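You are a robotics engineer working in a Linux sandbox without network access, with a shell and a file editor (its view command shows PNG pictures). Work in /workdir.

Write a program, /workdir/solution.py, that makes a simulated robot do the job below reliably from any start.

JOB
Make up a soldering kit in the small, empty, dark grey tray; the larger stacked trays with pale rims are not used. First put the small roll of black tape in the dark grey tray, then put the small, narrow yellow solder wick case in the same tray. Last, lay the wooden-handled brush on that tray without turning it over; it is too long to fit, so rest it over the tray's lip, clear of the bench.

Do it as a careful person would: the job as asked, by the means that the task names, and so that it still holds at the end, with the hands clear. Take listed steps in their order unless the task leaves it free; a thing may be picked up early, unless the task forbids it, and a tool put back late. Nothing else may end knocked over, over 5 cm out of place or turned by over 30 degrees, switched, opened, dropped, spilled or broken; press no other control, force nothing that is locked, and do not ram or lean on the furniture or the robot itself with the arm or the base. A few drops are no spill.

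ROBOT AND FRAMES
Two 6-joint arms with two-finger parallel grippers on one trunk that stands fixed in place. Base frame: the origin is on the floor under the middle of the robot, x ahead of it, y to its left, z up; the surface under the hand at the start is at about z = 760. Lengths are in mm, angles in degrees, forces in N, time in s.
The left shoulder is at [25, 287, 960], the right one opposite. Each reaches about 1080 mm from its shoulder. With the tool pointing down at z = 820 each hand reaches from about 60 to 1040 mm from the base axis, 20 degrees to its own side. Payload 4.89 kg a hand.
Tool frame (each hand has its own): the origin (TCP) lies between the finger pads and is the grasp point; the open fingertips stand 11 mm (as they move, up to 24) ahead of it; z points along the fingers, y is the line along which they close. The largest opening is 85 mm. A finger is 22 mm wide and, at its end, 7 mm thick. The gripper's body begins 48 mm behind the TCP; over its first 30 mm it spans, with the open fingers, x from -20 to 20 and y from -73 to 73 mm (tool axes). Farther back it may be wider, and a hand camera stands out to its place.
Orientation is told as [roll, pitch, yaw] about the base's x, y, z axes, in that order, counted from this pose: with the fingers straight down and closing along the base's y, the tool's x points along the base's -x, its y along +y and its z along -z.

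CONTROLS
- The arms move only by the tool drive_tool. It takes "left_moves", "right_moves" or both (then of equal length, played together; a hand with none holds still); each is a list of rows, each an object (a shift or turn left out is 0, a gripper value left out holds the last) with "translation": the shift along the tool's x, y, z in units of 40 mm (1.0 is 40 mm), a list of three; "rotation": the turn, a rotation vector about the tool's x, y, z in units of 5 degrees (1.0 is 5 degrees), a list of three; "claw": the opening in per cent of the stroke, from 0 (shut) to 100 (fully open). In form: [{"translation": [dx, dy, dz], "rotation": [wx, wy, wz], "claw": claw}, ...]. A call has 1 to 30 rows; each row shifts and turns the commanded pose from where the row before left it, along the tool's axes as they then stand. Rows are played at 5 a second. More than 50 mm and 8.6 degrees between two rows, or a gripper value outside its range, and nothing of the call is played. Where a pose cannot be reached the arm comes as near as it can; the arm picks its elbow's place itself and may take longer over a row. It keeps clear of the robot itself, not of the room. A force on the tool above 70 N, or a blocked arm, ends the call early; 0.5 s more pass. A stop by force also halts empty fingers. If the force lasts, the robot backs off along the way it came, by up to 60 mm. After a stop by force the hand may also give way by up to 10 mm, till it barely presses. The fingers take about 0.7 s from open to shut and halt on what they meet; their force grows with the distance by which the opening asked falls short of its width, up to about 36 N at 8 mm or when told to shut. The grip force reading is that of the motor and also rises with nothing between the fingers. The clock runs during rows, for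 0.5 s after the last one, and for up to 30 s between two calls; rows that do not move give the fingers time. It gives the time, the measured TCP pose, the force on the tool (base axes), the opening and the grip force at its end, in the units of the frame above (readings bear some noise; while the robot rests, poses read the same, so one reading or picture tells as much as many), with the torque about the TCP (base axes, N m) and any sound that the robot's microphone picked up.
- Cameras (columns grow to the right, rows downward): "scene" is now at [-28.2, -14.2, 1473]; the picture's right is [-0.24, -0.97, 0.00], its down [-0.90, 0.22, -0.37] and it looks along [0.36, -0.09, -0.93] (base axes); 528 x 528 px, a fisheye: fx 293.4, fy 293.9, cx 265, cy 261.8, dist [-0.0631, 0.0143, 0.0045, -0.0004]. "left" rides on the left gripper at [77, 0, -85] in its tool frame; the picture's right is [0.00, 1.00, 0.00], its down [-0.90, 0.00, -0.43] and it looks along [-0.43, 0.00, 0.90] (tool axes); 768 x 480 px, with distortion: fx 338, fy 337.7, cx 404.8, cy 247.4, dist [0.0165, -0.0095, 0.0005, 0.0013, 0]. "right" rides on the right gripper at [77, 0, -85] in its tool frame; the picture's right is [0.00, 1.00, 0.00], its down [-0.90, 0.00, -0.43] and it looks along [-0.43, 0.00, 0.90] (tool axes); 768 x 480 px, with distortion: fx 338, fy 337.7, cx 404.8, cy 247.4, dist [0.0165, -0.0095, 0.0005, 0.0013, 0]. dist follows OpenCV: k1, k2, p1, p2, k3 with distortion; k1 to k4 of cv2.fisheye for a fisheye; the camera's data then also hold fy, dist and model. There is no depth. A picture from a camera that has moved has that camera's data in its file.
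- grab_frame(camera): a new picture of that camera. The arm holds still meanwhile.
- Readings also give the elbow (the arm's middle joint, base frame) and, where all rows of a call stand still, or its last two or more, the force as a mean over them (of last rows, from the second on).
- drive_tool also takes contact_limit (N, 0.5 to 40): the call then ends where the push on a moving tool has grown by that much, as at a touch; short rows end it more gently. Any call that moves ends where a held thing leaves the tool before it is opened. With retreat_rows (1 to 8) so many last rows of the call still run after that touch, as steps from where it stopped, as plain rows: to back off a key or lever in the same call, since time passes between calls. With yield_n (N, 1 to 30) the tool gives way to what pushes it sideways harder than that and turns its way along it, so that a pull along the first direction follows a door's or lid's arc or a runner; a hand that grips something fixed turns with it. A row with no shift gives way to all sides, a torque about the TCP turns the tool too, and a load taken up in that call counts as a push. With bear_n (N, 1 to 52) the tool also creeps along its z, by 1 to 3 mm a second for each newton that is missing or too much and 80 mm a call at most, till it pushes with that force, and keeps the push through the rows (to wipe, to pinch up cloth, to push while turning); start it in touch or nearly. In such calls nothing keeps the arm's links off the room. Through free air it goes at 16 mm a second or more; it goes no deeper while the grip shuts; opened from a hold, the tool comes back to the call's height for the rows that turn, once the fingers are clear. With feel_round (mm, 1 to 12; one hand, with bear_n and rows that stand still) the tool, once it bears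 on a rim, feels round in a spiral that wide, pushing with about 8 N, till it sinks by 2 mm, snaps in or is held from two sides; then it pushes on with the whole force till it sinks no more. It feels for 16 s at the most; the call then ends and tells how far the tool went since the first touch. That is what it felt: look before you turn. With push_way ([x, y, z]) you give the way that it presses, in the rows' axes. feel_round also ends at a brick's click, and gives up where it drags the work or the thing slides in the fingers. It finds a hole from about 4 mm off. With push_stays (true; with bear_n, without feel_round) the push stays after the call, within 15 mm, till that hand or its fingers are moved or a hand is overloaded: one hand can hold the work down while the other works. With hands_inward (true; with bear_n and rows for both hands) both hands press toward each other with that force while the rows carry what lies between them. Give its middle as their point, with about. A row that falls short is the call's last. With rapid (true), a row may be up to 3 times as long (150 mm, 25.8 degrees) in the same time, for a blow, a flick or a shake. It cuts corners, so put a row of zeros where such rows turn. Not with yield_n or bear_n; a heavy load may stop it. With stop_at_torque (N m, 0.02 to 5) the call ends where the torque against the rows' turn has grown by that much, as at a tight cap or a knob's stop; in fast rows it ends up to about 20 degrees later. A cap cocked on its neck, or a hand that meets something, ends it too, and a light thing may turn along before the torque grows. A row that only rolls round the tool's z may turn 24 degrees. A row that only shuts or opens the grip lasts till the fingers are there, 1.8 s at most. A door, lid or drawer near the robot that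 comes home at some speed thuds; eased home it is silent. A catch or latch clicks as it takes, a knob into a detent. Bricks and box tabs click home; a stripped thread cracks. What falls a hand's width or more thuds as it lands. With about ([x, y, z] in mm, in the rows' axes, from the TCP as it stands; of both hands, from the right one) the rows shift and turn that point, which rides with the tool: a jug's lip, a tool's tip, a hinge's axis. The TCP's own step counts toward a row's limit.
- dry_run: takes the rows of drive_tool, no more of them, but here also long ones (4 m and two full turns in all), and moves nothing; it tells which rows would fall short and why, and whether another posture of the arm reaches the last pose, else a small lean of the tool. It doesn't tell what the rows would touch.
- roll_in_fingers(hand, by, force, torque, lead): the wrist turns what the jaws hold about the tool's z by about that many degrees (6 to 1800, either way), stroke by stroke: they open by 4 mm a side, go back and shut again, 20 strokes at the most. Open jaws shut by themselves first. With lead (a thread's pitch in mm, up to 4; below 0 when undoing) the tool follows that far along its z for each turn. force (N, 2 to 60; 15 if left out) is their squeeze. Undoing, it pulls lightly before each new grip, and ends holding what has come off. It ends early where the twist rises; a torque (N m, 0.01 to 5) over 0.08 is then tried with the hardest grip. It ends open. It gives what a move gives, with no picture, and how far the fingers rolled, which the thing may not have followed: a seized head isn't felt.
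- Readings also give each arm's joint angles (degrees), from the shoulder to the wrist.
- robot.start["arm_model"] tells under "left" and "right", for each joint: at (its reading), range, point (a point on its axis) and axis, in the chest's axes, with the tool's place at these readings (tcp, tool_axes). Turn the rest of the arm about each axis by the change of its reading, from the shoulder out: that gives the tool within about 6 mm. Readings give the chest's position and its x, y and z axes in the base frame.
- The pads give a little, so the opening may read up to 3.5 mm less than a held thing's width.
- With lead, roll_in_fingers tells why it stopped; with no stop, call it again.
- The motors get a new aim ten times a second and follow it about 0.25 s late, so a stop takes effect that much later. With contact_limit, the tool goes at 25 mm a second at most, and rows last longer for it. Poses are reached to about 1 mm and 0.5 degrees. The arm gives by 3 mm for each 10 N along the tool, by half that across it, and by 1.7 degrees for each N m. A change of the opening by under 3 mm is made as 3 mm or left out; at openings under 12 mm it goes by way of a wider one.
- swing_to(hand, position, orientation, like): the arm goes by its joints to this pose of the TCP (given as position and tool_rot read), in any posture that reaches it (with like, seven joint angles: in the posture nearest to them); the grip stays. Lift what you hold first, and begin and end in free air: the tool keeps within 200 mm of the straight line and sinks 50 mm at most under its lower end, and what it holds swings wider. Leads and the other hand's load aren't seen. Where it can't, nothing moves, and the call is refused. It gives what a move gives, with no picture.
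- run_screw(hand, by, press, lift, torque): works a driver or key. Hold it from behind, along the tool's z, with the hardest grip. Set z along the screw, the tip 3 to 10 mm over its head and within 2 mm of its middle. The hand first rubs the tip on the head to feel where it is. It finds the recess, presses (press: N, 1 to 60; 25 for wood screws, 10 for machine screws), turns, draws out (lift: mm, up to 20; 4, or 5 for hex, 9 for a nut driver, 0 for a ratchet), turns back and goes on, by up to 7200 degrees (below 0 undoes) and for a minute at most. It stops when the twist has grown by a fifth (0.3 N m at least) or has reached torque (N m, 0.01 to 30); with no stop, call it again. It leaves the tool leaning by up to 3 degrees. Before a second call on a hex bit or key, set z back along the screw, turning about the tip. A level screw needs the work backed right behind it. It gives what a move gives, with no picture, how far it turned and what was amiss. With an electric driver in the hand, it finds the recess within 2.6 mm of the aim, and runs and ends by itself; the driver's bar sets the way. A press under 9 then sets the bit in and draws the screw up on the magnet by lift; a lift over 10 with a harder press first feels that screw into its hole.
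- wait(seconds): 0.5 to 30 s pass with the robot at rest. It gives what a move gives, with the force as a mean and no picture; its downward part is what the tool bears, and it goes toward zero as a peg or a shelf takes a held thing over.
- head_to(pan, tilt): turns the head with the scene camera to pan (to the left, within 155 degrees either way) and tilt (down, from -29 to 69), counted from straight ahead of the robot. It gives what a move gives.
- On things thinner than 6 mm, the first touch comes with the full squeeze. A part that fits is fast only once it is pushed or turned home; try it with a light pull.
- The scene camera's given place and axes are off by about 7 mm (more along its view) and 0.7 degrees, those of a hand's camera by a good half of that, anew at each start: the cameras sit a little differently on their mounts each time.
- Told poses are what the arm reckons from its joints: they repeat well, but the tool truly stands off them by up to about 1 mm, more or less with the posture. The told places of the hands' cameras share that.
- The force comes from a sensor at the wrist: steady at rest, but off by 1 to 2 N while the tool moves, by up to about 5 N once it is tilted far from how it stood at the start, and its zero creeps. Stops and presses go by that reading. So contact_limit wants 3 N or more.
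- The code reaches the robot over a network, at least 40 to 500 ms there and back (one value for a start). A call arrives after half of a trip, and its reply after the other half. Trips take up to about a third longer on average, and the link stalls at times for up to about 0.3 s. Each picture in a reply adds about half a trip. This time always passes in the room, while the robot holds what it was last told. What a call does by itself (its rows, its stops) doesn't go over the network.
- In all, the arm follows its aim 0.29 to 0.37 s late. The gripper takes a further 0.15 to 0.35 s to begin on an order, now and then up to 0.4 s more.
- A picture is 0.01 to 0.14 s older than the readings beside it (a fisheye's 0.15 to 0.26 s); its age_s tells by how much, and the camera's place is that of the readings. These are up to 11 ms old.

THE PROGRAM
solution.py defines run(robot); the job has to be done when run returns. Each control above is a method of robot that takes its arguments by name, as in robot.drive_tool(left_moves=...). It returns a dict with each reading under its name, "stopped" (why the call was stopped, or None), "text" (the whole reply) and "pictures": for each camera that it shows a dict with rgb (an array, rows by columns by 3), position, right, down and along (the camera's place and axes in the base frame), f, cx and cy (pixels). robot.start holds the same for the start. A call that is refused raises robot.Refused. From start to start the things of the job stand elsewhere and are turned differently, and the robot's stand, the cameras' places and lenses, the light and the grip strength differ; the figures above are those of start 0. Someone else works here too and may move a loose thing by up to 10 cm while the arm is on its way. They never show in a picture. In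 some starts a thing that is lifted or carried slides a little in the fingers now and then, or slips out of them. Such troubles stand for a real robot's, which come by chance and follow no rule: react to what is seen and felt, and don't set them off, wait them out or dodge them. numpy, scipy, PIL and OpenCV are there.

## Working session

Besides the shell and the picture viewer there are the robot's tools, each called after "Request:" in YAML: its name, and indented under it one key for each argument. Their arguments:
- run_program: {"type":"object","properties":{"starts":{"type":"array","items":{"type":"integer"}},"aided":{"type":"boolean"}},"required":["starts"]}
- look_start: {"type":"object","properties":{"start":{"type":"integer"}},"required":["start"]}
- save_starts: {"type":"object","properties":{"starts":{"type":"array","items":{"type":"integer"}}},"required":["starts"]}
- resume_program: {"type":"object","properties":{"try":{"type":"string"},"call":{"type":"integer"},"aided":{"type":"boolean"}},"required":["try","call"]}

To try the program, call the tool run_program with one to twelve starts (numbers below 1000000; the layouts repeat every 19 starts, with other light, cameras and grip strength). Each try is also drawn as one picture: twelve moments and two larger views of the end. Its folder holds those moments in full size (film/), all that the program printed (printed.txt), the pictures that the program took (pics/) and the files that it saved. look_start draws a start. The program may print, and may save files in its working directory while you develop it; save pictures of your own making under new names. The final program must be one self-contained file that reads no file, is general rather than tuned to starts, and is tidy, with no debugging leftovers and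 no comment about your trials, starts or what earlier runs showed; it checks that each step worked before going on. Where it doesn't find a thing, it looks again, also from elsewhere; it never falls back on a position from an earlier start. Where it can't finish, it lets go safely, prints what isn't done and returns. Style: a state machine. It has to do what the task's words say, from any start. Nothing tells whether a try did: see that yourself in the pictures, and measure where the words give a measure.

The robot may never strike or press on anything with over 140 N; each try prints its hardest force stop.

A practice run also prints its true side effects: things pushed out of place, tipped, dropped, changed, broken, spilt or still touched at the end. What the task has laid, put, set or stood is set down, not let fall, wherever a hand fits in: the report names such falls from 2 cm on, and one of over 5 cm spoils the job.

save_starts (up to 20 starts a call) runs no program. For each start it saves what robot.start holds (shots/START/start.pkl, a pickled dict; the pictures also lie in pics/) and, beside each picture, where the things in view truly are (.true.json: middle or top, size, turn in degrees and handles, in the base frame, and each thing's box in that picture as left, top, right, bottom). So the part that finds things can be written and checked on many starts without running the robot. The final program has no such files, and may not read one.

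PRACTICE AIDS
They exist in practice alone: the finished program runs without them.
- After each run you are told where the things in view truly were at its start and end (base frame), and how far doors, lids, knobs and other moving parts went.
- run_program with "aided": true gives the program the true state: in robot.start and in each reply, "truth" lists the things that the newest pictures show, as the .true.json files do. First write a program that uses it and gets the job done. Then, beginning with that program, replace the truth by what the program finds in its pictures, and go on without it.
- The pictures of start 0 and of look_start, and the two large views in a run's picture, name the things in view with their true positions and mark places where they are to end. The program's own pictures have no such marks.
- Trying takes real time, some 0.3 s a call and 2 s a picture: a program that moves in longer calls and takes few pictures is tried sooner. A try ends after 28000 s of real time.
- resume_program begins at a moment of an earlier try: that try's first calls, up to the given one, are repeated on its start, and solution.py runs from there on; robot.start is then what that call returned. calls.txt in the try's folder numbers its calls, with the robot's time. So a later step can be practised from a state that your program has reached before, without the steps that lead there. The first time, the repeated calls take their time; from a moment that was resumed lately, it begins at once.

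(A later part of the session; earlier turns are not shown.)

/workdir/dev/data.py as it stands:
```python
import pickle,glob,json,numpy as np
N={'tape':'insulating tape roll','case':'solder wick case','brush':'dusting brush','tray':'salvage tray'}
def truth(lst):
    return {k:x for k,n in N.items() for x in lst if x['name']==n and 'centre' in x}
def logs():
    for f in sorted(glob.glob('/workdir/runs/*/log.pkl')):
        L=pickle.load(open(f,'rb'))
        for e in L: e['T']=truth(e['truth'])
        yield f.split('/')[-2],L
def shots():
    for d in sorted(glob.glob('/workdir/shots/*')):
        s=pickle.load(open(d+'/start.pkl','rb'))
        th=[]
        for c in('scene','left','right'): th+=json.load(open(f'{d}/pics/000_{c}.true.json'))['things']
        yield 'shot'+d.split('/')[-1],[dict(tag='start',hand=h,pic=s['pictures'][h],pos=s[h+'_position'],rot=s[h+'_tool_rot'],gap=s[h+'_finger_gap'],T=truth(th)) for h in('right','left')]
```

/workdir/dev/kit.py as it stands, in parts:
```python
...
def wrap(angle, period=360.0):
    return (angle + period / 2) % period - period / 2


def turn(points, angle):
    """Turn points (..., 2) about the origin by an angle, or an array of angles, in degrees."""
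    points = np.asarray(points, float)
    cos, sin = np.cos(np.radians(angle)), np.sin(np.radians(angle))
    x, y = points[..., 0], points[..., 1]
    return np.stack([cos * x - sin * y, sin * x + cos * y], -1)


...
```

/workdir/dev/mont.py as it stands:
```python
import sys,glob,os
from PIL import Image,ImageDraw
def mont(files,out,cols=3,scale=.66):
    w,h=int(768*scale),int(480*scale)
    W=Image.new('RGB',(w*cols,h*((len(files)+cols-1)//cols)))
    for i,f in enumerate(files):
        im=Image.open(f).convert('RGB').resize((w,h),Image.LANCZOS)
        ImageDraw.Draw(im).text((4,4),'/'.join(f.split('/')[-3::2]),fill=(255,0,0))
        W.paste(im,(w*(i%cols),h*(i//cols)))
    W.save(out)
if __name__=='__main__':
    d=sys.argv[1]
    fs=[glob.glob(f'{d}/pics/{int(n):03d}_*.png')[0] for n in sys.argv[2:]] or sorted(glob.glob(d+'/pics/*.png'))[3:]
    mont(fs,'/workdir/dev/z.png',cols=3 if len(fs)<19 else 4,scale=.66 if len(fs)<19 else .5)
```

```bash
cd /workdir; for s in 1 12; do cut -c1-190 runs/004_start$s/trace.txt; echo; done
```

```text
5 survey -> INSPECT dark  r [ 449.8 -300.  1100.5] 0.0 gap 85.1 ('spot', [396.9, -17.2], 174, 760, 0.81, 1.0) None cal True cpu 8.2
7 inspect -> LOCATE tape r [397.3 -17.3 910. ] -2.5 gap 85.1 ('spot', [415.2, -289.7], 0, 760, 1.0, 1.0) None cal True cpu 0.2
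9 locate -> REACH tape r [ 415.3 -289.6  909. ] -34.8 gap 85.1 ('spot', [415.3, -287.2], 0, 760, 1.0, 1.0) None cal True cpu 0.1
15 reach -> GRIP tape r [ 415.4 -286.4  783. ] -34.3 gap 54.1 ('spot', [415.8, -286.5], 0, 760, 1.0, 1.0) None cal True cpu 0.1
18 grip -> CARRY tape r [ 415.5 -286.4  841. ] -34.3 gap 35.5 ('spot', [415.8, -286.5], 0, 760, 1.0, 1.0) ('held', 0.6) cal True cpu 0.1
20 carry -> SET_DOWN tape r [367.4 -36.3 840.9] 84.2 gap 35.5 ('spot', [415.8, -286.5], 0, 760, 1.0, 1.0) ('held', -0.0) cal True cpu 0.2
27 set_down -> INSPECT dark  r [367.9 -35.5 910.2] 84.6 gap 43.5 ('spot', [394.5, -18.4], 175, 760, 1.0, 0.5) None cal True cpu 0.2
29 inspect -> LOCATE solde r [395.1 -18.2 910.1] -2.6 gap 85.1 ('spot', [372.5, -166.1], 111, 760, 1.0, 1.0) None cal True cpu 0.3
31 locate -> REACH solde r [ 372.6 -166.3  909.8] -69.1 gap 85.1 ('spot', [371.7, -162.6], 110, 760, 1.0, 1.0) None cal True cpu 0.4
37 reach -> GRIP solde r [ 372.8 -162.3  785.2] -69.5 gap 30.1 ('spot', [372.8, -162.1], 110, 760, 1.0, 1.0) None cal True cpu 0.1
40 grip -> CARRY solde r [ 372.4 -162.3  842.7] -69.5 gap 10.2 ('spot', [372.8, -162.1], 110, 760, 1.0, 1.0) ('held', -1.6) cal True cpu 0.1
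42 carry -> SET_DOWN solde r [421.6 -38.7 843.9] -5.9 gap 10.2 ('spot', [372.8, -162.1], 110, 760, 1.0, 1.0) ('held', -1.6) cal True cpu 0.2
49 set_down -> INSPECT dark  r [420.7 -38.1 910.2] -5.5 gap 18.2 ('spot', [394.3, -18.7], 174, 760, 1.0, 0.66) None cal True cpu 0.2
51 inspect -> LOCATE brush r [394.5 -18.8 909.9] -2.8 gap 84.8 ('spot', [462.3, 189.1], 208, 760, 0.96, 1.0) None cal True cpu 0.4
54 locate -> REACH brush l [462.  188.9 910.5] 28.0 gap 85.1 ('spot', [462.5, 190.8], 208, 760, 0.96, 1.0) None cal True cpu 0.5
60 reach -> GRIP brush l [463.7 190.6 785.4] 28.0 gap 37.1 ('spot', [463.6, 191.0], 208, 760, 0.69, 1.0) None cal True cpu 0.1
63 grip -> CARRY brush l [463.3 190.5 842.9] 28.0 gap 17.9 ('spot', [463.6, 191.0], 208, 760, 0.69, 1.0) ('held', 0.8) cal True cpu 0.5
65 carry -> SET_DOWN brush l [ 3.943e+02 -3.000e-01  8.446e+02] -6.0 gap 17.9 ('spot', [463.6, 191.0], 208, 760, 0.69, 1.0) ('held', 0.8) cal True cpu 0.5
72 set_down -> INSPECT dark  l [395.5   2.7 909.9] -5.0 gap 25.9 ('spot', [394.9, -17.1], 175, 760, 1.0, 0.41) None cal True cpu 0.4
74 inspect -> FINISH dark  l [394.2 -17.3 910. ] -2.6 gap 85.1 ('spot', [394.4, -18.0], 175, 760, 0.76, 1.0) None cal True cpu 0.6
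75 finish -> END dark  l [ 278.8  479.9 1099.4] 0.1 gap 85.1 ('spot', [394.4, -18.0], 175, 760, 0.76, 1.0) None cal True cpu 0.0

5 survey -> INSPECT dark  r [ 450.  -300.5 1100.3] 0.0 gap 85.1 ('spot', [590.1, -133.5], 168, 760, 1.0, 1.0) None cal True cpu 7.6
7 inspect -> LOCATE tape r [ 590.  -133.   909.2] -12.6 gap 85.1 ('spot', [507.0, -358.4], 0, 760, 1.0, 1.0) None cal True cpu 0.2
9 locate -> REACH tape r [ 506.7 -358.9  910.8] -35.4 gap 85.1 ('spot', [505.9, -356.0], 0, 760, 1.0, 1.0) None cal True cpu 0.1
15 reach -> GRIP tape r [ 506.2 -355.2  783.2] -34.9 gap 54.3 ('spot', [506.2, -354.8], 0, 760, 1.0, 1.0) None cal True cpu 0.1
18 grip -> CARRY tape r [ 505.8 -355.1  841.5] -34.9 gap 35.0 ('spot', [506.2, -354.8], 0, 760, 1.0, 1.0) ('held', -0.4) cal True cpu 0.1
20 carry -> SET_DOWN tape r [ 556.5 -141.8  841.2] -101.9 gap 35.0 ('spot', [506.2, -354.8], 0, 760, 1.0, 1.0) ('held', -1.1) cal True cpu 0.2
27 set_down -> INSPECT dark  r [ 555.4 -139.7  909.7] -101.3 gap 44.1 ('spot', [584.7, -125.4], 167, 760, 1.0, 0.66) None cal True cpu 0.2
29 inspect -> LOCATE solde r [ 584.8 -124.9  909.7] -12.1 gap 85.1 ('spot', [495.5, -270.0], 88, 760, 1.0, 1.0) None cal True cpu 0.3
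31 locate -> REACH solde r [ 495.7 -270.1  909.8] -92.2 gap 85.1 ('spot', [494.3, -266.0], 87, 760, 1.0, 1.0) None cal True cpu 0.4
35 reach -> LOCATE solde r [ 493.2 -265.9  909.9] -92.6 gap 29.6 ('spot', [494.3, -266.0], 87, 760, 1.0, 1.0) None cal True cpu 0.1
39 locate -> REACH solde r [ 446.2 -348.   910.3] -89.9 gap 85.1 ('spot', [447.8, -347.0], 91, 760, 1.0, 1.0) None cal True cpu 0.9
45 reach -> GRIP solde r [ 448.7 -346.6  784.5] -89.4 gap 20.5 ('spot', [448.7, -346.6], 91, 760, 1.0, 1.0) None cal True cpu 0.1
48 grip -> CARRY solde r [ 448.7 -346.6  842.9] -89.4 gap 10.3 ('spot', [448.7, -346.6], 91, 760, 1.0, 1.0) ('held', -0.1) cal True cpu 0.1
50 carry -> SET_DOWN solde r [ 607.3 -148.5  843.1] -11.6 gap 10.3 ('spot', [448.7, -346.6], 91, 760, 1.0, 1.0) ('held', -0.1) cal True cpu 0.2
57 set_down -> INSPECT dark  r [ 608. -149.  910.] -11.7 gap 18.2 ('spot', [584.7, -127.1], 168, 760, 1.0, 0.43) None cal True cpu 0.2
59 inspect -> LOCATE brush r [ 584.8 -127.1  909.9] -12.3 gap 85.1 ('spot', [509.4, 160.5], 38, 760, 0.93, 1.0) None cal True cpu 0.5
62 locate -> REACH brush l [509.1 160.4 909.1] 37.6 gap 85.1 ('spot', [508.3, 162.6], 38, 760, 0.99, 1.0) None cal True cpu 0.9
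68 reach -> GRIP brush l [508.2 163.2 785.1] 38.5 gap 36.9 ('spot', [507.8, 163.2], 38, 760, 0.93, 1.0) None cal True cpu 0.1
71 grip -> CARRY brush l [507.4 163.3 842.9] 38.5 gap 17.9 ('spot', [507.8, 163.2], 38, 760, 0.93, 1.0) ('held', -0.2) cal True cpu 0.5
73 carry -> SET_DOWN brush l [ 587.1 -109.6  842.1] -12.2 gap 17.9 ('spot', [507.8, 163.2], 38, 760, 0.93, 1.0) ('held', -0.8) cal True cpu 0.6
80 set_down -> INSPECT dark  l [ 588.7 -108.6  910.7] -11.2 gap 25.8 ('spot', [585.4, -127.5], 169, 760, 1.0, 0.43) None cal True cpu 0.6
82 inspect -> FINISH dark  l [ 586.3 -127.8  909.6] -12.1 gap 85.1 ('spot', [584.8, -128.7], 168, 760, 0.83, 1.0) None cal True cpu 0.6
83 finish -> END dark  l [ 280.8  479.2 1102.1] -0.2 gap 85.1 ('spot', [584.8, -128.7], 168, 760, 0.83, 1.0) None cal True cpu 0.0
```

```bash
cd /workdir; python dev/mont.py runs/004_start12
```

```text
(no output)
```

View /workdir/dev/z.png

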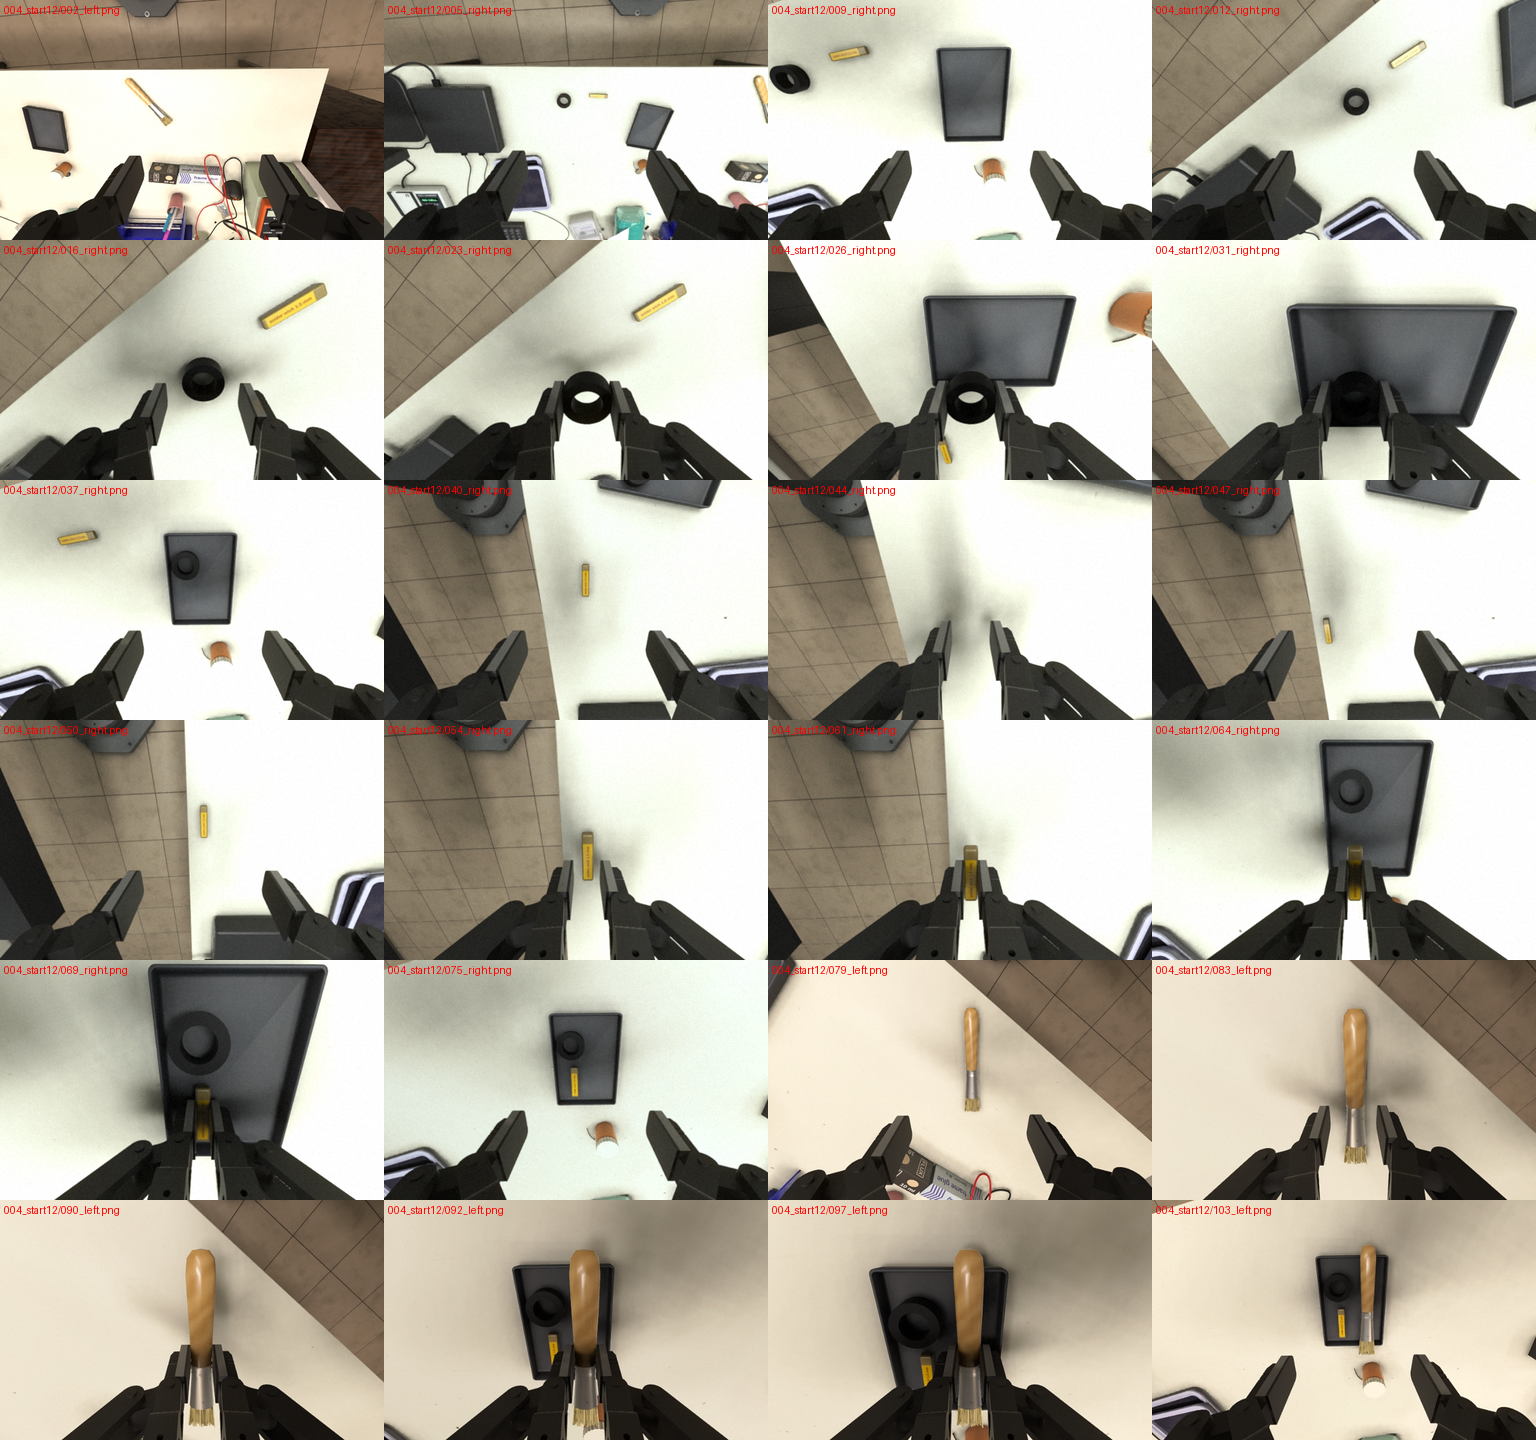

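Request:
run_program:
  starts: [21,23,24,28,30,32,33,34,36,37,38,41]
  aided: true

```text
start 21: the program ran to its end; ended at 159 s after 83 calls; force stops 0; side effects: none; picture: runs/005_start21/film.png
truly, at the start (base frame, mm): insulating tape roll middle [397.0, -403.0, 768.0], turned 64.0 degrees; salvage tray top [430.0, -30.0, 764.0], turned -174.0 degrees; solder wick case middle [514.0, -250.0, 764.0], turned 19.0 degrees; dusting brush middle [465.0, 204.0, 766.0], turned 49.0 degrees; salvage tray middle [430.0, -30.0, 768.0], turned -174.0 degrees; foam-lined tray middle [703.0, -446.0, 778.0], turned 94.0 degrees; foam-lined tray middle [680.0, -448.0, 766.0], turned 97.0 degrees; rosin lid middle [613.0, -72.0, 803.0], turned 90.0 degrees; flux carton middle [626.0, 235.0, 782.0], turned 82.0 degrees; mini computer middle [460.0, -582.0, 779.0], turned 90.0 degrees; rosin pot middle [613.0, -72.0, 779.0], turned 90.0 degrees; gel pen middle [757.0, 251.0, 815.0], turned 84.0 degrees; ballpoint pen middle [769.0, 257.0, 827.0], turned 89.0 degrees; coin buzzer middle [628.0, -87.0, 762.0], turned 90.0 degrees; keyboard cord middle [724.0, -639.0, 765.0]; pen cup middle [751.0, 264.0, 790.0], turned 90.0 degrees
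truly, at the end (base frame, mm): insulating tape roll middle [453.0, -8.0, 772.0], turned 23.0 degrees; salvage tray top [430.0, -30.0, 764.0], turned -174.0 degrees; solder wick case middle [401.0, -17.0, 768.0], turned 5.0 degrees; dusting brush middle [432.0, -50.0, 781.0], turned 5.0 degrees; salvage tray middle [430.0, -30.0, 768.0], turned -174.0 degrees; video cord middle [350.0, -667.0, 850.0]; monitor middle [435.0, -790.0, 974.0], turned 90.0 degrees; mini computer middle [460.0, -582.0, 779.0], turned 90.0 degrees; multimeter dial middle [665.0, 526.0, 926.0], turned to 0.0 degrees (shut 0.0, open 180.0); multimeter middle [661.0, 526.0, 908.0], turned 89.0 degrees
truly, parts that move: multimeter dial turns from 0 (shut) to 180 (open) degrees: 0 at the start, 0 to 0 on the way, 0 at the end; parts box lid turns from 0 (shut) to 175 (open) degrees: -0 at the start, -0 to -0 on the way, -0 at the end
the brush is no longer where it was; looking again
the tape: in place
the solder wick case: in place
the brush: in place

start 23: the program ran to its end; ended at 151 s after 75 calls; force stops 0; side effects: none; picture: runs/005_start23/film.png
truly, at the start (base frame, mm): insulating tape roll middle [413.0, -426.0, 768.0], turned 150.0 degrees; salvage tray top [550.0, 6.0, 764.0], turned 135.0 degrees; solder wick case middle [430.0, -333.0, 764.0], turned -166.0 degrees; dusting brush middle [523.0, 411.0, 766.0], turned 92.0 degrees; salvage tray middle [550.0, 6.0, 768.0], turned 135.0 degrees; flux carton middle [676.0, 135.0, 782.0], turned 82.0 degrees; glue carton middle [685.0, 243.0, 781.0], turned 85.0 degrees; rosin lid middle [663.0, -172.0, 803.0], turned 90.0 degrees; rosin pot middle [663.0, -172.0, 779.0], turned 90.0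 degrees; coin buzzer middle [678.0, -187.0, 762.0], turned 90.0 degrees; gel pen middle [807.0, 151.0, 815.0], turned 84.0 degrees; ballpoint pen middle [819.0, 157.0, 827.0], turned 89.0 degrees; pen cup middle [801.0, 164.0, 790.0], turned 90.0 degrees; foam-lined tray middle [753.0, -546.0, 778.0], turned 94.0 degrees; foam-lined tray middle [730.0, -548.0, 766.0], turned 97.0 degrees; multimeter dial middle [715.0, 425.0, 926.0], turned to 0.0 degrees (shut 0.0, open 180.0)
truly, at the end (base frame, mm): insulating tape roll middle [517.0, 10.0, 772.0], turned -135.0 degrees; salvage tray top [550.0, 6.0, 764.0], turned 135.0 degrees; solder wick case middle [558.0, -25.0, 768.0], turned 135.0 degrees; dusting brush middle [562.0, 21.0, 781.0], turned -45.0 degrees; salvage tray middle [550.0, 6.0, 768.0], turned 135.0 degrees; video cord middle [400.0, -767.0, 850.0]; mini computer middle [510.0, -682.0, 779.0], turned 90.0 degrees
truly, parts that move: multimeter dial turns from 0 (shut) to 180 (open) degrees: 0 at the start, 0 to 0 on the way, 0 at the end; parts box lid turns from 0 (shut) to 175 (open) degrees: -0 at the start, -0 to -0 on the way, -0 at the end
the tape: in place
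the solder wick case: in place
the brush: in place

start 24: the program ran to its end; ended at 195 s after 99 calls; force stops 0; side effects: none; picture: runs/005_start24/film.png
truly, at the start (base frame, mm): insulating tape roll middle [596.0, -296.0, 768.0], turned 68.0 degrees; salvage tray top [582.0, 10.0, 764.0], turned -44.0 degrees; solder wick case middle [663.0, -218.0, 764.0], turned 49.0 degrees; dusting brush middle [532.0, 208.0, 766.0], turned -59.0 degrees; salvage tray middle [582.0, 10.0, 768.0], turned -44.0 degrees; glue carton middle [735.0, 293.0, 781.0], turned 85.0 degrees; flux carton middle [726.0, 185.0, 782.0], turned 82.0 degrees; gel pen middle [857.0, 201.0, 815.0], turned 84.0 degrees; ballpoint pen middle [869.0, 207.0, 827.0], turned 89.0 degrees; multimeter dial middle [765.0, 476.0, 926.0], turned to 0.0 degrees (shut 0.0, open 180.0); black test lead middle [842.0, 390.0, 832.0]; multimeter middle [761.0, 476.0, 908.0], turned 89.0 degrees; pen cup middle [851.0, 214.0, 790.0], turned 90.0 degrees; red test lead middle [884.0, 316.0, 821.0]; soldering tip cleaner middle [809.0, 400.0, 788.0], turned 72.0 degrees; parts cabinet middle [763.0, 506.0, 827.0], turned 89.0 degrees
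truly, at the end (base frame, mm): insulating tape roll middle [551.0, 14.0, 772.0], turned 141.0 degrees; salvage tray top [582.0, 10.0, 764.0], turned -44.0 degrees; solder wick case middle [594.0, -25.0, 768.0], turned -44.0 degrees; dusting brush middle [595.0, 28.0, 781.0], turned -43.0 degrees; salvage tray middle [582.0, 10.0, 768.0], turned -44.0 degrees; video cord middle [450.0, -717.0, 850.0]; monitor middle [535.0, -840.0, 974.0], turned 90.0 degrees; mini computer middle [560.0, -632.0, 779.0], turned 90.0 degrees
truly, parts that move: multimeter dial turns from 0 (shut) to 180 (open) degrees: 0 at the start, 0 to 0 on the way, 0 at the end; parts box lid turns from 0 (shut) to 175 (open) degrees: -0 at the start, -0 to -0 on the way, -0 at the end
the brush is no longer where it was; looking again
the tape: in place
the solder wick case: in place
the brush: in place

start 28: the program ran to its end; ended at 174 s after 75 calls; force stops 0; side effects: none; picture: runs/005_start28/film.png
truly, at the start (base frame, mm): insulating tape roll middle [435.0, 8.0, 768.0], turned -69.0 degrees; salvage tray top [625.0, 63.0, 764.0], turned 18.0 degrees; solder wick case middle [580.0, -293.0, 764.0], turned -179.0 degrees; dusting brush middle [497.0, 297.0, 766.0], turned 98.0 degrees; salvage tray middle [625.0, 63.0, 768.0], turned 18.0 degrees; multimeter dial middle [715.0, 526.0, 926.0], turned to 0.0 degrees (shut 0.0, open 180.0); multimeter middle [711.0, 526.0, 908.0], turned 89.0 degrees; rosin lid middle [663.0, -72.0, 803.0], turned 90.0 degrees; rosin pot middle [663.0, -72.0, 779.0], turned 90.0 degrees; black test lead middle [792.0, 440.0, 832.0]; parts cabinet middle [713.0, 556.0, 827.0], turned 89.0 degrees; coin buzzer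 middle [678.0, -87.0, 762.0], turned 90.0 degrees; glue carton middle [685.0, 343.0, 781.0], turned 85.0 degrees; red test lead middle [834.0, 366.0, 821.0]; soldering tip cleaner middle [759.0, 450.0, 788.0], turned 72.0 degrees; ballpoint pen middle [819.0, 257.0, 827.0], turned 89.0 degrees
truly, at the end (base frame, mm): insulating tape roll middle [645.0, 88.0, 772.0], turned -143.0 degrees; salvage tray top [625.0, 63.0, 764.0], turned 18.0 degrees; solder wick case middle [593.0, 70.0, 768.0], turned -162.0 degrees; dusting brush middle [630.0, 43.0, 781.0], turned 18.0 degrees; salvage tray middle [625.0, 63.0, 768.0], turned 18.0 degrees; video cord middle [400.0, -667.0, 850.0]; monitor middle [485.0, -790.0, 974.0], turned 90.0 degrees; mini computer middle [510.0, -582.0, 779.0], turned 90.0 degrees
truly, parts that move: multimeter dial turns from 0 (shut) to 180 (open) degrees: 0 at the start, 0 to 0 on the way, 0 at the end; parts box lid turns from 0 (shut) to 175 (open) degrees: -0 at the start, -0 to -0 on the way, -0 at the end
the tape: in place
the solder wick case: in place
the brush: in place

start 30: the program ran to its end; ended at 166 s after 88 calls; force stops 0; side effects: none; picture: runs/005_start30/film.png
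truly, at the start (base frame, mm): insulating tape roll middle [605.0, -237.0, 768.0], turned 112.0 degrees; salvage tray top [485.0, -172.0, 764.0], turned 39.0 degrees; solder wick case middle [618.0, -143.0, 764.0], turned 98.0 degrees; dusting brush middle [397.0, 112.0, 766.0], turned -96.0 degrees; salvage tray middle [485.0, -172.0, 768.0], turned 39.0 degrees; flux carton middle [676.0, 135.0, 782.0], turned 82.0 degrees; glue carton middle [685.0, 243.0, 781.0], turned 85.0 degrees; rosin lid middle [663.0, -172.0, 803.0], turned 90.0 degrees; gel pen middle [807.0, 151.0, 815.0], turned 84.0 degrees; ballpoint pen middle [819.0, 157.0, 827.0], turned 89.0 degrees; pen cup middle [801.0, 164.0, 790.0], turned 90.0 degrees; rosin pot middle [663.0, -172.0, 779.0], turned 90.0 degrees; coin buzzer middle [678.0, -187.0, 762.0], turned 90.0 degrees; multimeter dial middle [715.0, 426.0, 926.0], turned to 0.0 degrees (shut 0.0, open 180.0); foam-lined tray middle [730.0, -548.0, 766.0], turned 97.0 degrees; multimeter middle [711.0, 426.0, 908.0], turned 89.0 degrees
truly, at the end (base frame, mm): insulating tape roll middle [493.0, -142.0, 772.0], turned 83.0 degrees; salvage tray top [485.0, -172.0, 764.0], turned 39.0 degrees; solder wick case middle [455.0, -175.0, 768.0], turned -141.0 degrees; dusting brush middle [492.0, -193.0, 781.0], turned -142.0 degrees; salvage tray middle [485.0, -172.0, 768.0], turned 39.0 degrees; video cord middle [400.0, -767.0, 850.0]; mini computer middle [510.0, -682.0, 779.0], turned 90.0 degrees
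truly, parts that move: multimeter dial turns from 0 (shut) to 180 (open) degrees: 0 at the start, 0 to 0 on the way, 0 at the end; parts box lid turns from 0 (shut) to 175 (open) degrees: -0 at the start, -0 to -0 on the way, -0 at the end
the tape: in place
the solder wick case: in place
the brush: in place

start 32: the program ran to its end; ended at 164 s after 89 calls; force stops 0; side effects: none; picture: runs/005_start32/film.png
truly, at the start (base frame, mm): insulating tape roll middle [445.0, -289.0, 768.0], turned 54.0 degrees; salvage tray top [474.0, -8.0, 764.0], turned -39.0 degrees; solder wick case middle [467.0, -420.0, 764.0], turned -5.0 degrees; dusting brush middle [409.0, 251.0, 766.0], turned -68.0 degrees; salvage tray middle [474.0, -8.0, 768.0], turned -39.0 degrees; flux carton middle [676.0, 185.0, 782.0], turned 82.0 degrees; ballpoint pen middle [819.0, 207.0, 827.0], turned 89.0 degrees; gel pen middle [807.0, 201.0, 815.0], turned 84.0 degrees; pen cup middle [801.0, 214.0, 790.0], turned 90.0 degrees; glue carton middle [685.0, 293.0, 781.0], turned 85.0 degrees; mini computer middle [510.0, -632.0, 779.0], turned 90.0 degrees; red test lead middle [834.0, 316.0, 821.0]; black test lead middle [792.0, 390.0, 832.0]; foam-lined tray middle [730.0, -498.0, 766.0], turned 97.0 degrees; multimeter dial middle [715.0, 476.0, 926.0], turned to 0.0 degrees (shut 0.0, open 180.0); multimeter middle [711.0, 476.0, 908.0], turned 89.0 degrees
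truly, at the end (base frame, mm): insulating tape roll middle [444.0, -7.0, 772.0], turned 137.0 degrees; salvage tray top [474.0, -8.0, 764.0], turned -39.0 degrees; solder wick case middle [487.0, -39.0, 768.0], turned -39.0 degrees; dusting brush middle [483.0, 12.0, 781.0], turned 141.0 degrees; salvage tray middle [474.0, -8.0, 768.0], turned -39.0 degrees; video cord middle [400.0, -717.0, 850.0]; mini computer middle [510.0, -632.0, 779.0], turned 90.0 degrees; monitor middle [485.0, -840.0, 974.0], turned 90.0 degrees
truly, parts that move: multimeter dial turns from 0 (shut) to 180 (open) degrees: 0 at the start, 0 to 0 on the way, 0 at the end
the tape: in place
the solder wick case: in place
the brush: in place

start 33: the program ran to its end; ended at 146 s after 75 calls; force stops 0; side effects: none; picture: runs/005_start33/film.png
truly, at the start (base frame, mm): insulating tape roll middle [576.0, -33.0, 768.0], turned -90.0 degrees; salvage tray top [400.0, -18.0, 764.0], turned -59.0 degrees; dusting brush middle [510.0, 238.0, 766.0], turned -132.0 degrees; salvage tray middle [400.0, -18.0, 768.0], turned -59.0 degrees; flux carton middle [626.0, 185.0, 782.0], turned 82.0 degrees; glue carton middle [635.0, 293.0, 781.0], turned 85.0 degrees; gel pen middle [757.0, 201.0, 815.0], turned 84.0 degrees; ballpoint pen middle [769.0, 207.0, 827.0], turned 89.0 degrees; pen cup middle [751.0, 214.0, 790.0], turned 90.0 degrees; rosin lid middle [613.0, -122.0, 803.0], turned 90.0 degrees; red test lead middle [784.0, 316.0, 821.0]; tissue middle [897.0, -168.0, 824.0], its own corners [[951.0, -148.0, 766.0], [979.0, -179.0, 837.0], [849.0, -228.0, 848.0], [812.0, -155.0, 813.0]], 61% lying open; multimeter dial middle [665.0, 476.0,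 926.0], turned to 0.0 degrees (shut 0.0, open 180.0); black test lead middle [742.0, 390.0, 832.0]; multimeter middle [661.0, 476.0, 908.0], turned 89.0 degrees; gasket box middle [885.0, -303.0, 773.0], turned 107.0 degrees
truly, at the end (base frame, mm): insulating tape roll middle [372.0, -5.0, 772.0], turned -55.0 degrees; salvage tray top [400.0, -18.0, 764.0], turned -59.0 degrees; solder wick case middle [400.0, -52.0, 768.0], turned -59.0 degrees; dusting brush middle [414.0, -1.0, 781.0], turned 122.0 degrees; salvage tray middle [400.0, -18.0, 768.0], turned -59.0 degrees; video cord middle [350.0, -717.0, 850.0]; mini computer middle [460.0, -632.0, 779.0], turned 90.0 degrees; monitor middle [435.0, -840.0, 974.0], turned 90.0 degrees; multimeter dial middle [665.0, 476.0, 926.0], turned to 0.0 degrees (shut 0.0, open 180.0); multimeter middle [661.0, 476.0, 908.0], turned 89.0 degrees
truly, parts that move: multimeter dial turns from 0 (shut) to 180 (open) degrees: 0 at the start, 0 to 0 on the way, 0 at the end; parts box lid turns from 0 (shut) to 175 (open) degrees: -0 at the start, -0 to -0 on the way, -0 at the end
the tape: in place
the solder wick case: in place
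the brush: in place

start 34: the program ran to its end; ended at 163 s after 75 calls; force stops 0; side effects: none; picture: runs/005_start34/film.png
truly, at the start (base frame, mm): insulating tape roll middle [446.0, -308.0, 768.0], turned -69.0 degrees; salvage tray top [525.0, -10.0, 764.0], turned 160.0 degrees; solder wick case middle [517.0, -183.0, 764.0], turned -55.0 degrees; dusting brush middle [555.0, 416.0, 766.0], turned -174.0 degrees; salvage tray middle [525.0, -10.0, 768.0], turned 160.0 degrees; rosin lid middle [713.0, -72.0, 803.0], turned 90.0 degrees; flux carton middle [726.0, 235.0, 782.0], turned 82.0 degrees; glue carton middle [735.0, 343.0, 781.0], turned 85.0 degrees; rosin pot middle [713.0, -72.0, 779.0], turned 90.0 degrees; multimeter dial middle [765.0, 525.0, 926.0], turned to 0.0 degrees (shut 0.0, open 180.0); coin buzzer middle [728.0, -87.0, 762.0], turned 90.0 degrees; multimeter middle [761.0, 526.0, 908.0], turned 89.0 degrees; ballpoint pen middle [869.0, 257.0, 827.0], turned 89.0 degrees; gel pen middle [857.0, 251.0, 815.0], turned 84.0 degrees; pen cup middle [851.0, 264.0, 790.0], turned 90.0 degrees; black test lead middle [842.0, 439.0, 832.0]
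truly, at the end (base frame, mm): insulating tape roll middle [495.0, -19.0, 772.0], turned 6.0 degrees; salvage tray top [525.0, -10.0, 764.0], turned 160.0 degrees; solder wick case middle [546.0, -35.0, 768.0], turned -19.0 degrees; dusting brush middle [527.0, 11.0, 781.0], turned 161.0 degrees; salvage tray middle [525.0, -10.0, 768.0], turned 160.0 degrees; video cord middle [450.0, -667.0, 850.0]; monitor middle [535.0, -790.0, 974.0], turned 90.0 degrees; mini computer middle [560.0, -582.0, 779.0], turned 90.0 degrees
truly, parts that move: multimeter dial turns from 0 (shut) to 180 (open) degrees: 0 at the start, 0 to 0 on the way, 0 at the end
the tape: in place
the solder wick case: in place
the brush: in place

start 36: the program ran to its end; ended at 146 s after 75 calls; force stops 0; side effects: none; picture: runs/005_start36/film.png
truly, at the start (base frame, mm): insulating tape roll middle [520.0, -221.0, 768.0], turned -85.0 degrees; salvage tray top [518.0, -81.0, 764.0], turned 173.0 degrees; solder wick case middle [366.0, -258.0, 764.0], turned -110.0 degrees; dusting brush middle [438.0, 165.0, 766.0], turned 28.0 degrees; salvage tray middle [518.0, -81.0, 768.0], turned 173.0 degrees; rosin lid middle [613.0, -172.0, 803.0], turned 90.0 degrees; flux carton middle [626.0, 135.0, 782.0], turned 82.0 degrees; rosin pot middle [613.0, -172.0, 779.0], turned 90.0 degrees; glue carton middle [635.0, 243.0, 781.0], turned 85.0 degrees; coin buzzer middle [628.0, -187.0, 762.0], turned 90.0 degrees; foam-lined tray middle [680.0, -548.0, 766.0], turned 97.0 degrees; foam-lined tray middle [703.0, -546.0, 778.0], turned 94.0 degrees; multimeter dial middle [665.0, 426.0, 926.0], turned to 0.0 degrees (shut 0.0, open 180.0); gel pen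 middle [757.0, 151.0, 815.0], turned 84.0 degrees; ballpoint pen middle [769.0, 157.0, 827.0], turned 89.0 degrees; multimeter middle [661.0, 426.0, 908.0], turned 89.0 degrees
truly, at the end (base frame, mm): insulating tape roll middle [491.0, -97.0, 772.0], turned -159.0 degrees; salvage tray top [518.0, -81.0, 764.0], turned 173.0 degrees; solder wick case middle [543.0, -100.0, 768.0], turned -7.0 degrees; dusting brush middle [520.0, -62.0, 781.0], turned -6.0 degrees; salvage tray middle [518.0, -81.0, 768.0], turned 173.0 degrees; video cord middle [350.0, -767.0, 850.0]; mini computer middle [460.0, -682.0, 779.0], turned 90.0 degrees; multimeter dial middle [665.0, 426.0, 926.0], turned to 0.0 degrees (shut 0.0, open 180.0); multimeter middle [661.0, 426.0, 908.0], turned 89.0 degrees; monitor middle [435.0, -890.0, 974.0], turned 90.0 degrees
truly, parts that move: multimeter dial turns from 0 (shut) to 180 (open) degrees: 0 at the start, 0 to 0 on the way, 0 at the end; parts box lid turns from 0 (shut) to 175 (open) degrees: -0 at the start, -0 to -0 on the way, -0 at the end
the tape: in place
the solder wick case: in place
the brush: in place

start 37: the program ran to its end; ended at 254 s after 120 calls; force stops 0; side effects: none; picture: runs/005_start37/film.png
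truly, at the start (base frame, mm): insulating tape roll middle [494.0, -181.0, 768.0], turned -31.0 degrees; salvage tray top [502.0, 93.0, 764.0], turned -7.0 degrees; solder wick case middle [566.0, -358.0, 764.0], turned -82.0 degrees; dusting brush middle [404.0, -60.0, 766.0], turned -101.0 degrees; salvage tray middle [502.0, 93.0, 768.0], turned -7.0 degrees; flux carton middle [676.0, 185.0, 782.0], turned 82.0 degrees; glue carton middle [685.0, 293.0, 781.0], turned 85.0 degrees; gel pen middle [807.0, 201.0, 815.0], turned 84.0 degrees; ballpoint pen middle [819.0, 207.0, 827.0], turned 89.0 degrees; rosin lid middle [663.0, -122.0, 803.0], turned 90.0 degrees; pen cup middle [801.0, 214.0, 790.0], turned 90.0 degrees; rosin pot middle [663.0, -122.0, 779.0], turned 90.0 degrees; multimeter dial middle [715.0, 476.0, 926.0], turned to 0.0 degrees (shut 0.0, open 180.0); coin buzzer middle [678.0, -137.0, 762.0], turned 90.0 degrees; foam-lined tray middle [753.0, -496.0, 778.0], turned 94.0 degrees; multimeter middle [711.0, 476.0, 908.0], turned 89.0 degrees
truly, at the end (base frame, mm): insulating tape roll middle [475.0, 78.0, 772.0], turned 91.0 degrees; salvage tray top [502.0, 93.0, 764.0], turned -7.0 degrees; solder wick case middle [528.0, 73.0, 769.0], turned -7.0 degrees; dusting brush middle [503.0, 113.0, 781.0], turned 173.0 degrees; salvage tray middle [502.0, 93.0, 768.0], turned -7.0 degrees; video cord middle [400.0, -717.0, 850.0]; mini computer middle [510.0, -632.0, 779.0], turned 90.0 degrees; monitor middle [485.0, -840.0, 974.0], turned 90.0 degrees
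truly, parts that move: multimeter dial turns from 0 (shut) to 180 (open) degrees: 0 at the start, 0 to 0 on the way, 0 at the end; parts box lid turns from 0 (shut) to 175 (open) degrees: -0 at the start, -0 to -0 on the way, -0 at the end
the solder wick case slipped out on the way; looking again
the tape: in place
the solder wick case: in place
the brush: in place

start 38: the program ran to its end; ended at 138 s after 75 calls; force stops 0; side effects: none; picture: runs/005_start38/film.png
truly, at the start (base frame, mm): insulating tape roll middle [611.0, -197.0, 768.0], turned -156.0 degrees; salvage tray top [505.0, -97.0, 764.0], turned -114.0 degrees; solder wick case middle [529.0, -350.0, 764.0], turned -68.0 degrees; dusting brush middle [528.0, 337.0, 766.0], turned 47.0 degrees; salvage tray middle [505.0, -97.0, 768.0], turned -114.0 degrees; flux carton middle [676.0, 185.0, 782.0], turned 82.0 degrees; rosin lid middle [663.0, -122.0, 803.0], turned 90.0 degrees; foam-lined tray middle [753.0, -496.0, 778.0], turned 94.0 degrees; foam-lined tray middle [730.0, -498.0, 766.0], turned 97.0 degrees; rosin pot middle [663.0, -122.0, 779.0], turned 90.0 degrees; glue carton middle [685.0, 293.0, 781.0], turned 85.0 degrees; coin buzzer middle [678.0, -137.0, 762.0], turned 90.0 degrees; gel pen middle [807.0, 201.0, 815.0], turned 84.0 degrees; ballpoint pen middle [819.0, 207.0, 827.0], turned 89.0 degrees; pen cup middle [801.0, 214.0, 790.0], turned 90.0 degrees; mini computer middle [510.0, -632.0, 779.0], turned 90.0 degrees
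truly, at the end (base frame, mm): insulating tape roll middle [499.0, -67.0, 772.0], turned -168.0 degrees; salvage tray top [505.0, -97.0, 764.0], turned -114.0 degrees; solder wick case middle [481.0, -111.0, 768.0], turned 67.0 degrees; dusting brush middle [524.0, -105.0, 781.0], turned 66.0 degrees; salvage tray middle [505.0, -97.0, 768.0], turned -114.0 degrees; video cord middle [400.0, -717.0, 850.0]; mini computer middle [510.0, -632.0, 779.0], turned 90.0 degrees; monitor middle [485.0, -840.0, 974.0], turned 90.0 degrees
truly, parts that move: multimeter dial turns from 0 (shut) to 180 (open) degrees: 0 at the start, 0 to 0 on the way, 0 at the end; parts box lid turns from 0 (shut) to 175 (open) degrees: -0 at the start, -0 to -0 on the way, -0 at the end
the tape: in place
the solder wick case: in place
the brush: in place

start 41: the program ran to its end; ended at 194 s after 95 calls; force stops 0; side effects: none; picture: runs/005_start41/film.png
truly, at the start (base frame, mm): insulating tape roll middle [461.0, -475.0, 768.0], turned -64.0 degrees; salvage tray top [528.0, -91.0, 764.0], turned 65.0 degrees; solder wick case middle [460.0, -315.0, 764.0], turned -114.0 degrees; dusting brush middle [458.0, 85.0, 766.0], turned 143.0 degrees; salvage tray middle [528.0, -91.0, 768.0], turned 65.0 degrees; flux carton middle [676.0, 185.0, 782.0], turned 82.0 degrees; rosin lid middle [663.0, -122.0, 803.0], turned 90.0 degrees; gel pen middle [807.0, 201.0, 815.0], turned 84.0 degrees; ballpoint pen middle [819.0, 207.0, 827.0], turned 89.0 degrees; rosin pot middle [663.0, -122.0, 779.0], turned 90.0 degrees; pen cup middle [801.0, 214.0, 790.0], turned 90.0 degrees; coin buzzer middle [678.0, -137.0, 762.0], turned 90.0 degrees; glue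 carton middle [685.0, 293.0, 781.0], turned 85.0 degrees; mini computer middle [510.0, -632.0, 779.0], turned 90.0 degrees; foam-lined tray middle [730.0, -498.0, 766.0], turned 97.0 degrees; foam-lined tray middle [753.0, -496.0, 778.0], turned 94.0 degrees
truly, at the end (base frame, mm): insulating tape roll middle [523.0, -60.0, 772.0], turned -43.0 degrees; salvage tray top [528.0, -91.0, 764.0], turned 65.0 degrees; solder wick case middle [501.0, -110.0, 768.0], turned -116.0 degrees; dusting brush middle [545.0, -103.0, 781.0], turned -116.0 degrees; salvage tray middle [528.0, -91.0, 768.0], turned 65.0 degrees; video cord middle [400.0, -717.0, 850.0]; mini computer middle [510.0, -632.0, 779.0], turned 90.0 degrees; monitor middle [485.0, -840.0, 974.0], turned 90.0 degrees
truly, parts that move: multimeter dial turns from 0 (shut) to 180 (open) degrees: 0 at the start, 0 to 0 on the way, 0 at the end
the tape: in place
the solder wick case: in place
the brush: in place
```

```bash
cd /workdir/dev; cat > tl.py <<'E'
import sys,pickle,numpy as np
from data import truth
from kit import turn,wrap
def show(d,lo=0,hi=999):
    start,log=pickle.load(open(f'/workdir/runs/{d}/replies.pkl','rb'))
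    last={}
    for i,(name,kw,rep,state) in enumerate(log,1):
        if name=='drive_tool':
            h='left' if 'left_moves' in kw else 'right'; last[h]=rep
            if lo<=i<=hi and rep['stopped']: print(i,state,'STOP',rep[h+'_position'],'F',rep[h+'_wrist_force'],'gap',rep[h+'_finger_gap'],rep['stopped'][11:62])
        elif lo<=i<=hi:
            h=kw['camera']; r=last[h]; p=np.array(r[h+'_position']); yaw=r[h+'_tool_rot'][2]; T=truth(rep.get('truth',[]))
            out=[]
            for k,t in T.items():
                c=np.array(t['centre']); 
                if np.linalg.norm(c[:2]-p[:2])<90 and p[2]<930 and k!='tray': out.append(f"{k} rel {turn(c[:2]-p[:2],-yaw).round(0).tolist()} dz {c[2]-p[2]:.0f} z {c[2]:.0f} yaw {wrap(t['yaw']-yaw):.0f} tilt {t['tilt']}")
            print(i,state,h[0],p.round().astype(int).tolist(),'gap',r[h+'_finger_gap'],' | '.join(out))
if __name__=='__main__': show(sys.argv[1],*map(int,sys.argv[2:]))
E
for s in 24 30 32 37 41; do echo == $s; awk '{printf "%s:%s ", $1,$2}' ../runs/005_start$s/trace.txt; echo; done; echo; python tl.py 005_start37 35 104
```

```text
== 24
5:survey 7:inspect 9:locate 15:reach 18:grip 20:carry 27:set_down 29:inspect 31:locate 37:reach 40:grip 42:carry 46:set_down 49:carry 53:set_down 58:carry 65:set_down 67:inspect 70:locate 74:reach 78:locate 84:reach 87:grip 89:carry 96:set_down 98:inspect 99:finish 
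== 30
5:survey 7:inspect 9:locate 15:reach 18:grip 20:carry 24:set_down 27:carry 31:set_down 34:carry 41:set_down 43:inspect 45:locate 51:reach 54:grip 56:carry 63:set_down 65:inspect 67:locate 73:reach 76:grip 78:carry 85:set_down 87:inspect 88:finish 
== 32
5:survey 7:inspect 9:locate 15:reach 18:grip 20:carry 27:set_down 29:inspect 31:locate 37:reach 40:grip 42:carry 46:set_down 49:carry 53:set_down 56:carry 63:set_down 65:inspect 68:locate 74:reach 77:grip 79:carry 86:set_down 88:inspect 89:finish 
== 37
5:survey 7:inspect 9:locate 15:reach 18:grip 20:carry 27:set_down 29:inspect 31:locate 37:reach 40:grip 43:carry 47:locate 53:reach 56:grip 58:carry 62:set_down 67:carry 73:put_back 75:inspect 77:locate 83:reach 86:grip 88:carry 95:set_down 97:inspect 99:locate 105:reach 108:grip 110:carry 117:set_down 119:inspect 120:finish 
== 41
5:survey 7:inspect 9:locate 15:reach 18:grip 20:carry 27:set_down 29:inspect 31:locate 37:reach 40:grip 42:carry 48:put_back 50:inspect 52:locate 58:reach 61:grip 63:carry 70:set_down 72:inspect 74:locate 80:reach 83:grip 85:carry 92:set_down 94:inspect 95:finish 

40 grip r [566, -357, 843] gap 10.4 case rel [1.0, 0.0] dz -21 z 822 yaw 0 tilt 0
41 carry STOP [556.9, -256.6, 842.4] F [0.2, -0.2, 0.1] gap 0.0 row 5 (right hand): the held thing left the tool; t
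45 locate r [557, -257, 910] gap 84.8 case rel [49.0, -15.0] dz -145 z 765 yaw 12 tilt 90
47 locate r [564, -308, 910] gap 84.8 case rel [0.0, -0.0] dz -145 z 765 yaw -1 tilt 90
50 reach r [563, -309, 810] gap 29.2 case rel [0.0, 2.0] dz -45 z 765 yaw 0 tilt 90
56 grip r [565, -308, 842] gap 8.0 case rel [0.0, 0.0] dz -19 z 823 yaw 0 tilt 90
58 carry r [526, 73, 843] gap 8.0 tape rel [-51.0, -1.0] dz -71 z 772 yaw 98 tilt 0 | case rel [0.0, 0.0] dz -19 z 824 yaw 0 tilt 90
61 set_down STOP [528.8, 72.4, 788.9] F [-0.3, -0.2, 1.4] gap 8.0 row 11 (right hand): the force on the tool changed 
62 set_down r [529, 72, 789] gap 8.0 tape rel [-54.0, -1.0] dz -17 z 772 yaw 98 tilt 0 | case rel [-1.0, 0.0] dz -20 z 769 yaw 0 tilt 90
65 carry r [515, 75, 843] gap 8.0 tape rel [-40.0, -2.0] dz -71 z 772 yaw 98 tilt 0 | case rel [-1.0, 0.0] dz -19 z 824 yaw 0 tilt 90
67 carry r [528, 72, 842] gap 8.0 tape rel [-53.0, -1.0] dz -70 z 772 yaw 98 tilt 0 | case rel [-0.0, 1.0] dz -20 z 823 yaw 0 tilt 90
70 put_back STOP [564.5, -307.8, 784.9] F [0.0, -0.1, 1.0] gap 8.0 row 11 (right hand): the force on the tool changed 
75 inspect r [502, 93, 910] gap 84.8 tape rel [-30.0, -10.0] dz -138 z 772 yaw 81 tilt 0
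77 locate r [564, -309, 910] gap 84.8 case rel [-1.0, 1.0] dz -145 z 765 yaw -4 tilt 90
80 reach r [564, -307, 810] gap 29.6 case rel [0.0, -0.0] dz -45 z 765 yaw -1 tilt 90
86 grip r [565, -307, 844] gap 8.0 case rel [0.0, 0.0] dz -21 z 823 yaw 0 tilt 90
88 carry r [525, 73, 844] gap 8.0 tape rel [-50.0, -0.0] dz -72 z 772 yaw 98 tilt 0 | case rel [-1.0, 0.0] dz -20 z 824 yaw -0 tilt 90
91 set_down STOP [528.3, 72.9, 789.2] F [0.7, 0.3, 1.2] gap 8.0 row 11 (right hand): the force on the tool changed 
92 set_down r [528, 73, 789] gap 8.0 tape rel [-54.0, -2.0] dz -17 z 772 yaw 98 tilt 0 | case rel [-0.0, 0.0] dz -20 z 769 yaw 0 tilt 90
97 inspect r [502, 93, 910] gap 84.8 tape rel [-29.0, -10.0] dz -138 z 772 yaw 81 tilt 0 | case rel [22.0, -24.0] dz -140 z 769 yaw -17 tilt 90
99 locate r [402, -60, 910] gap 84.8 brush rel [-0.0, -2.0] dz -144 z 766 yaw -180 tilt 0
102 reach r [406, -48, 810] gap 28.4 brush rel [-12.0, -1.0] dz -44 z 766 yaw 180 tilt 0
```

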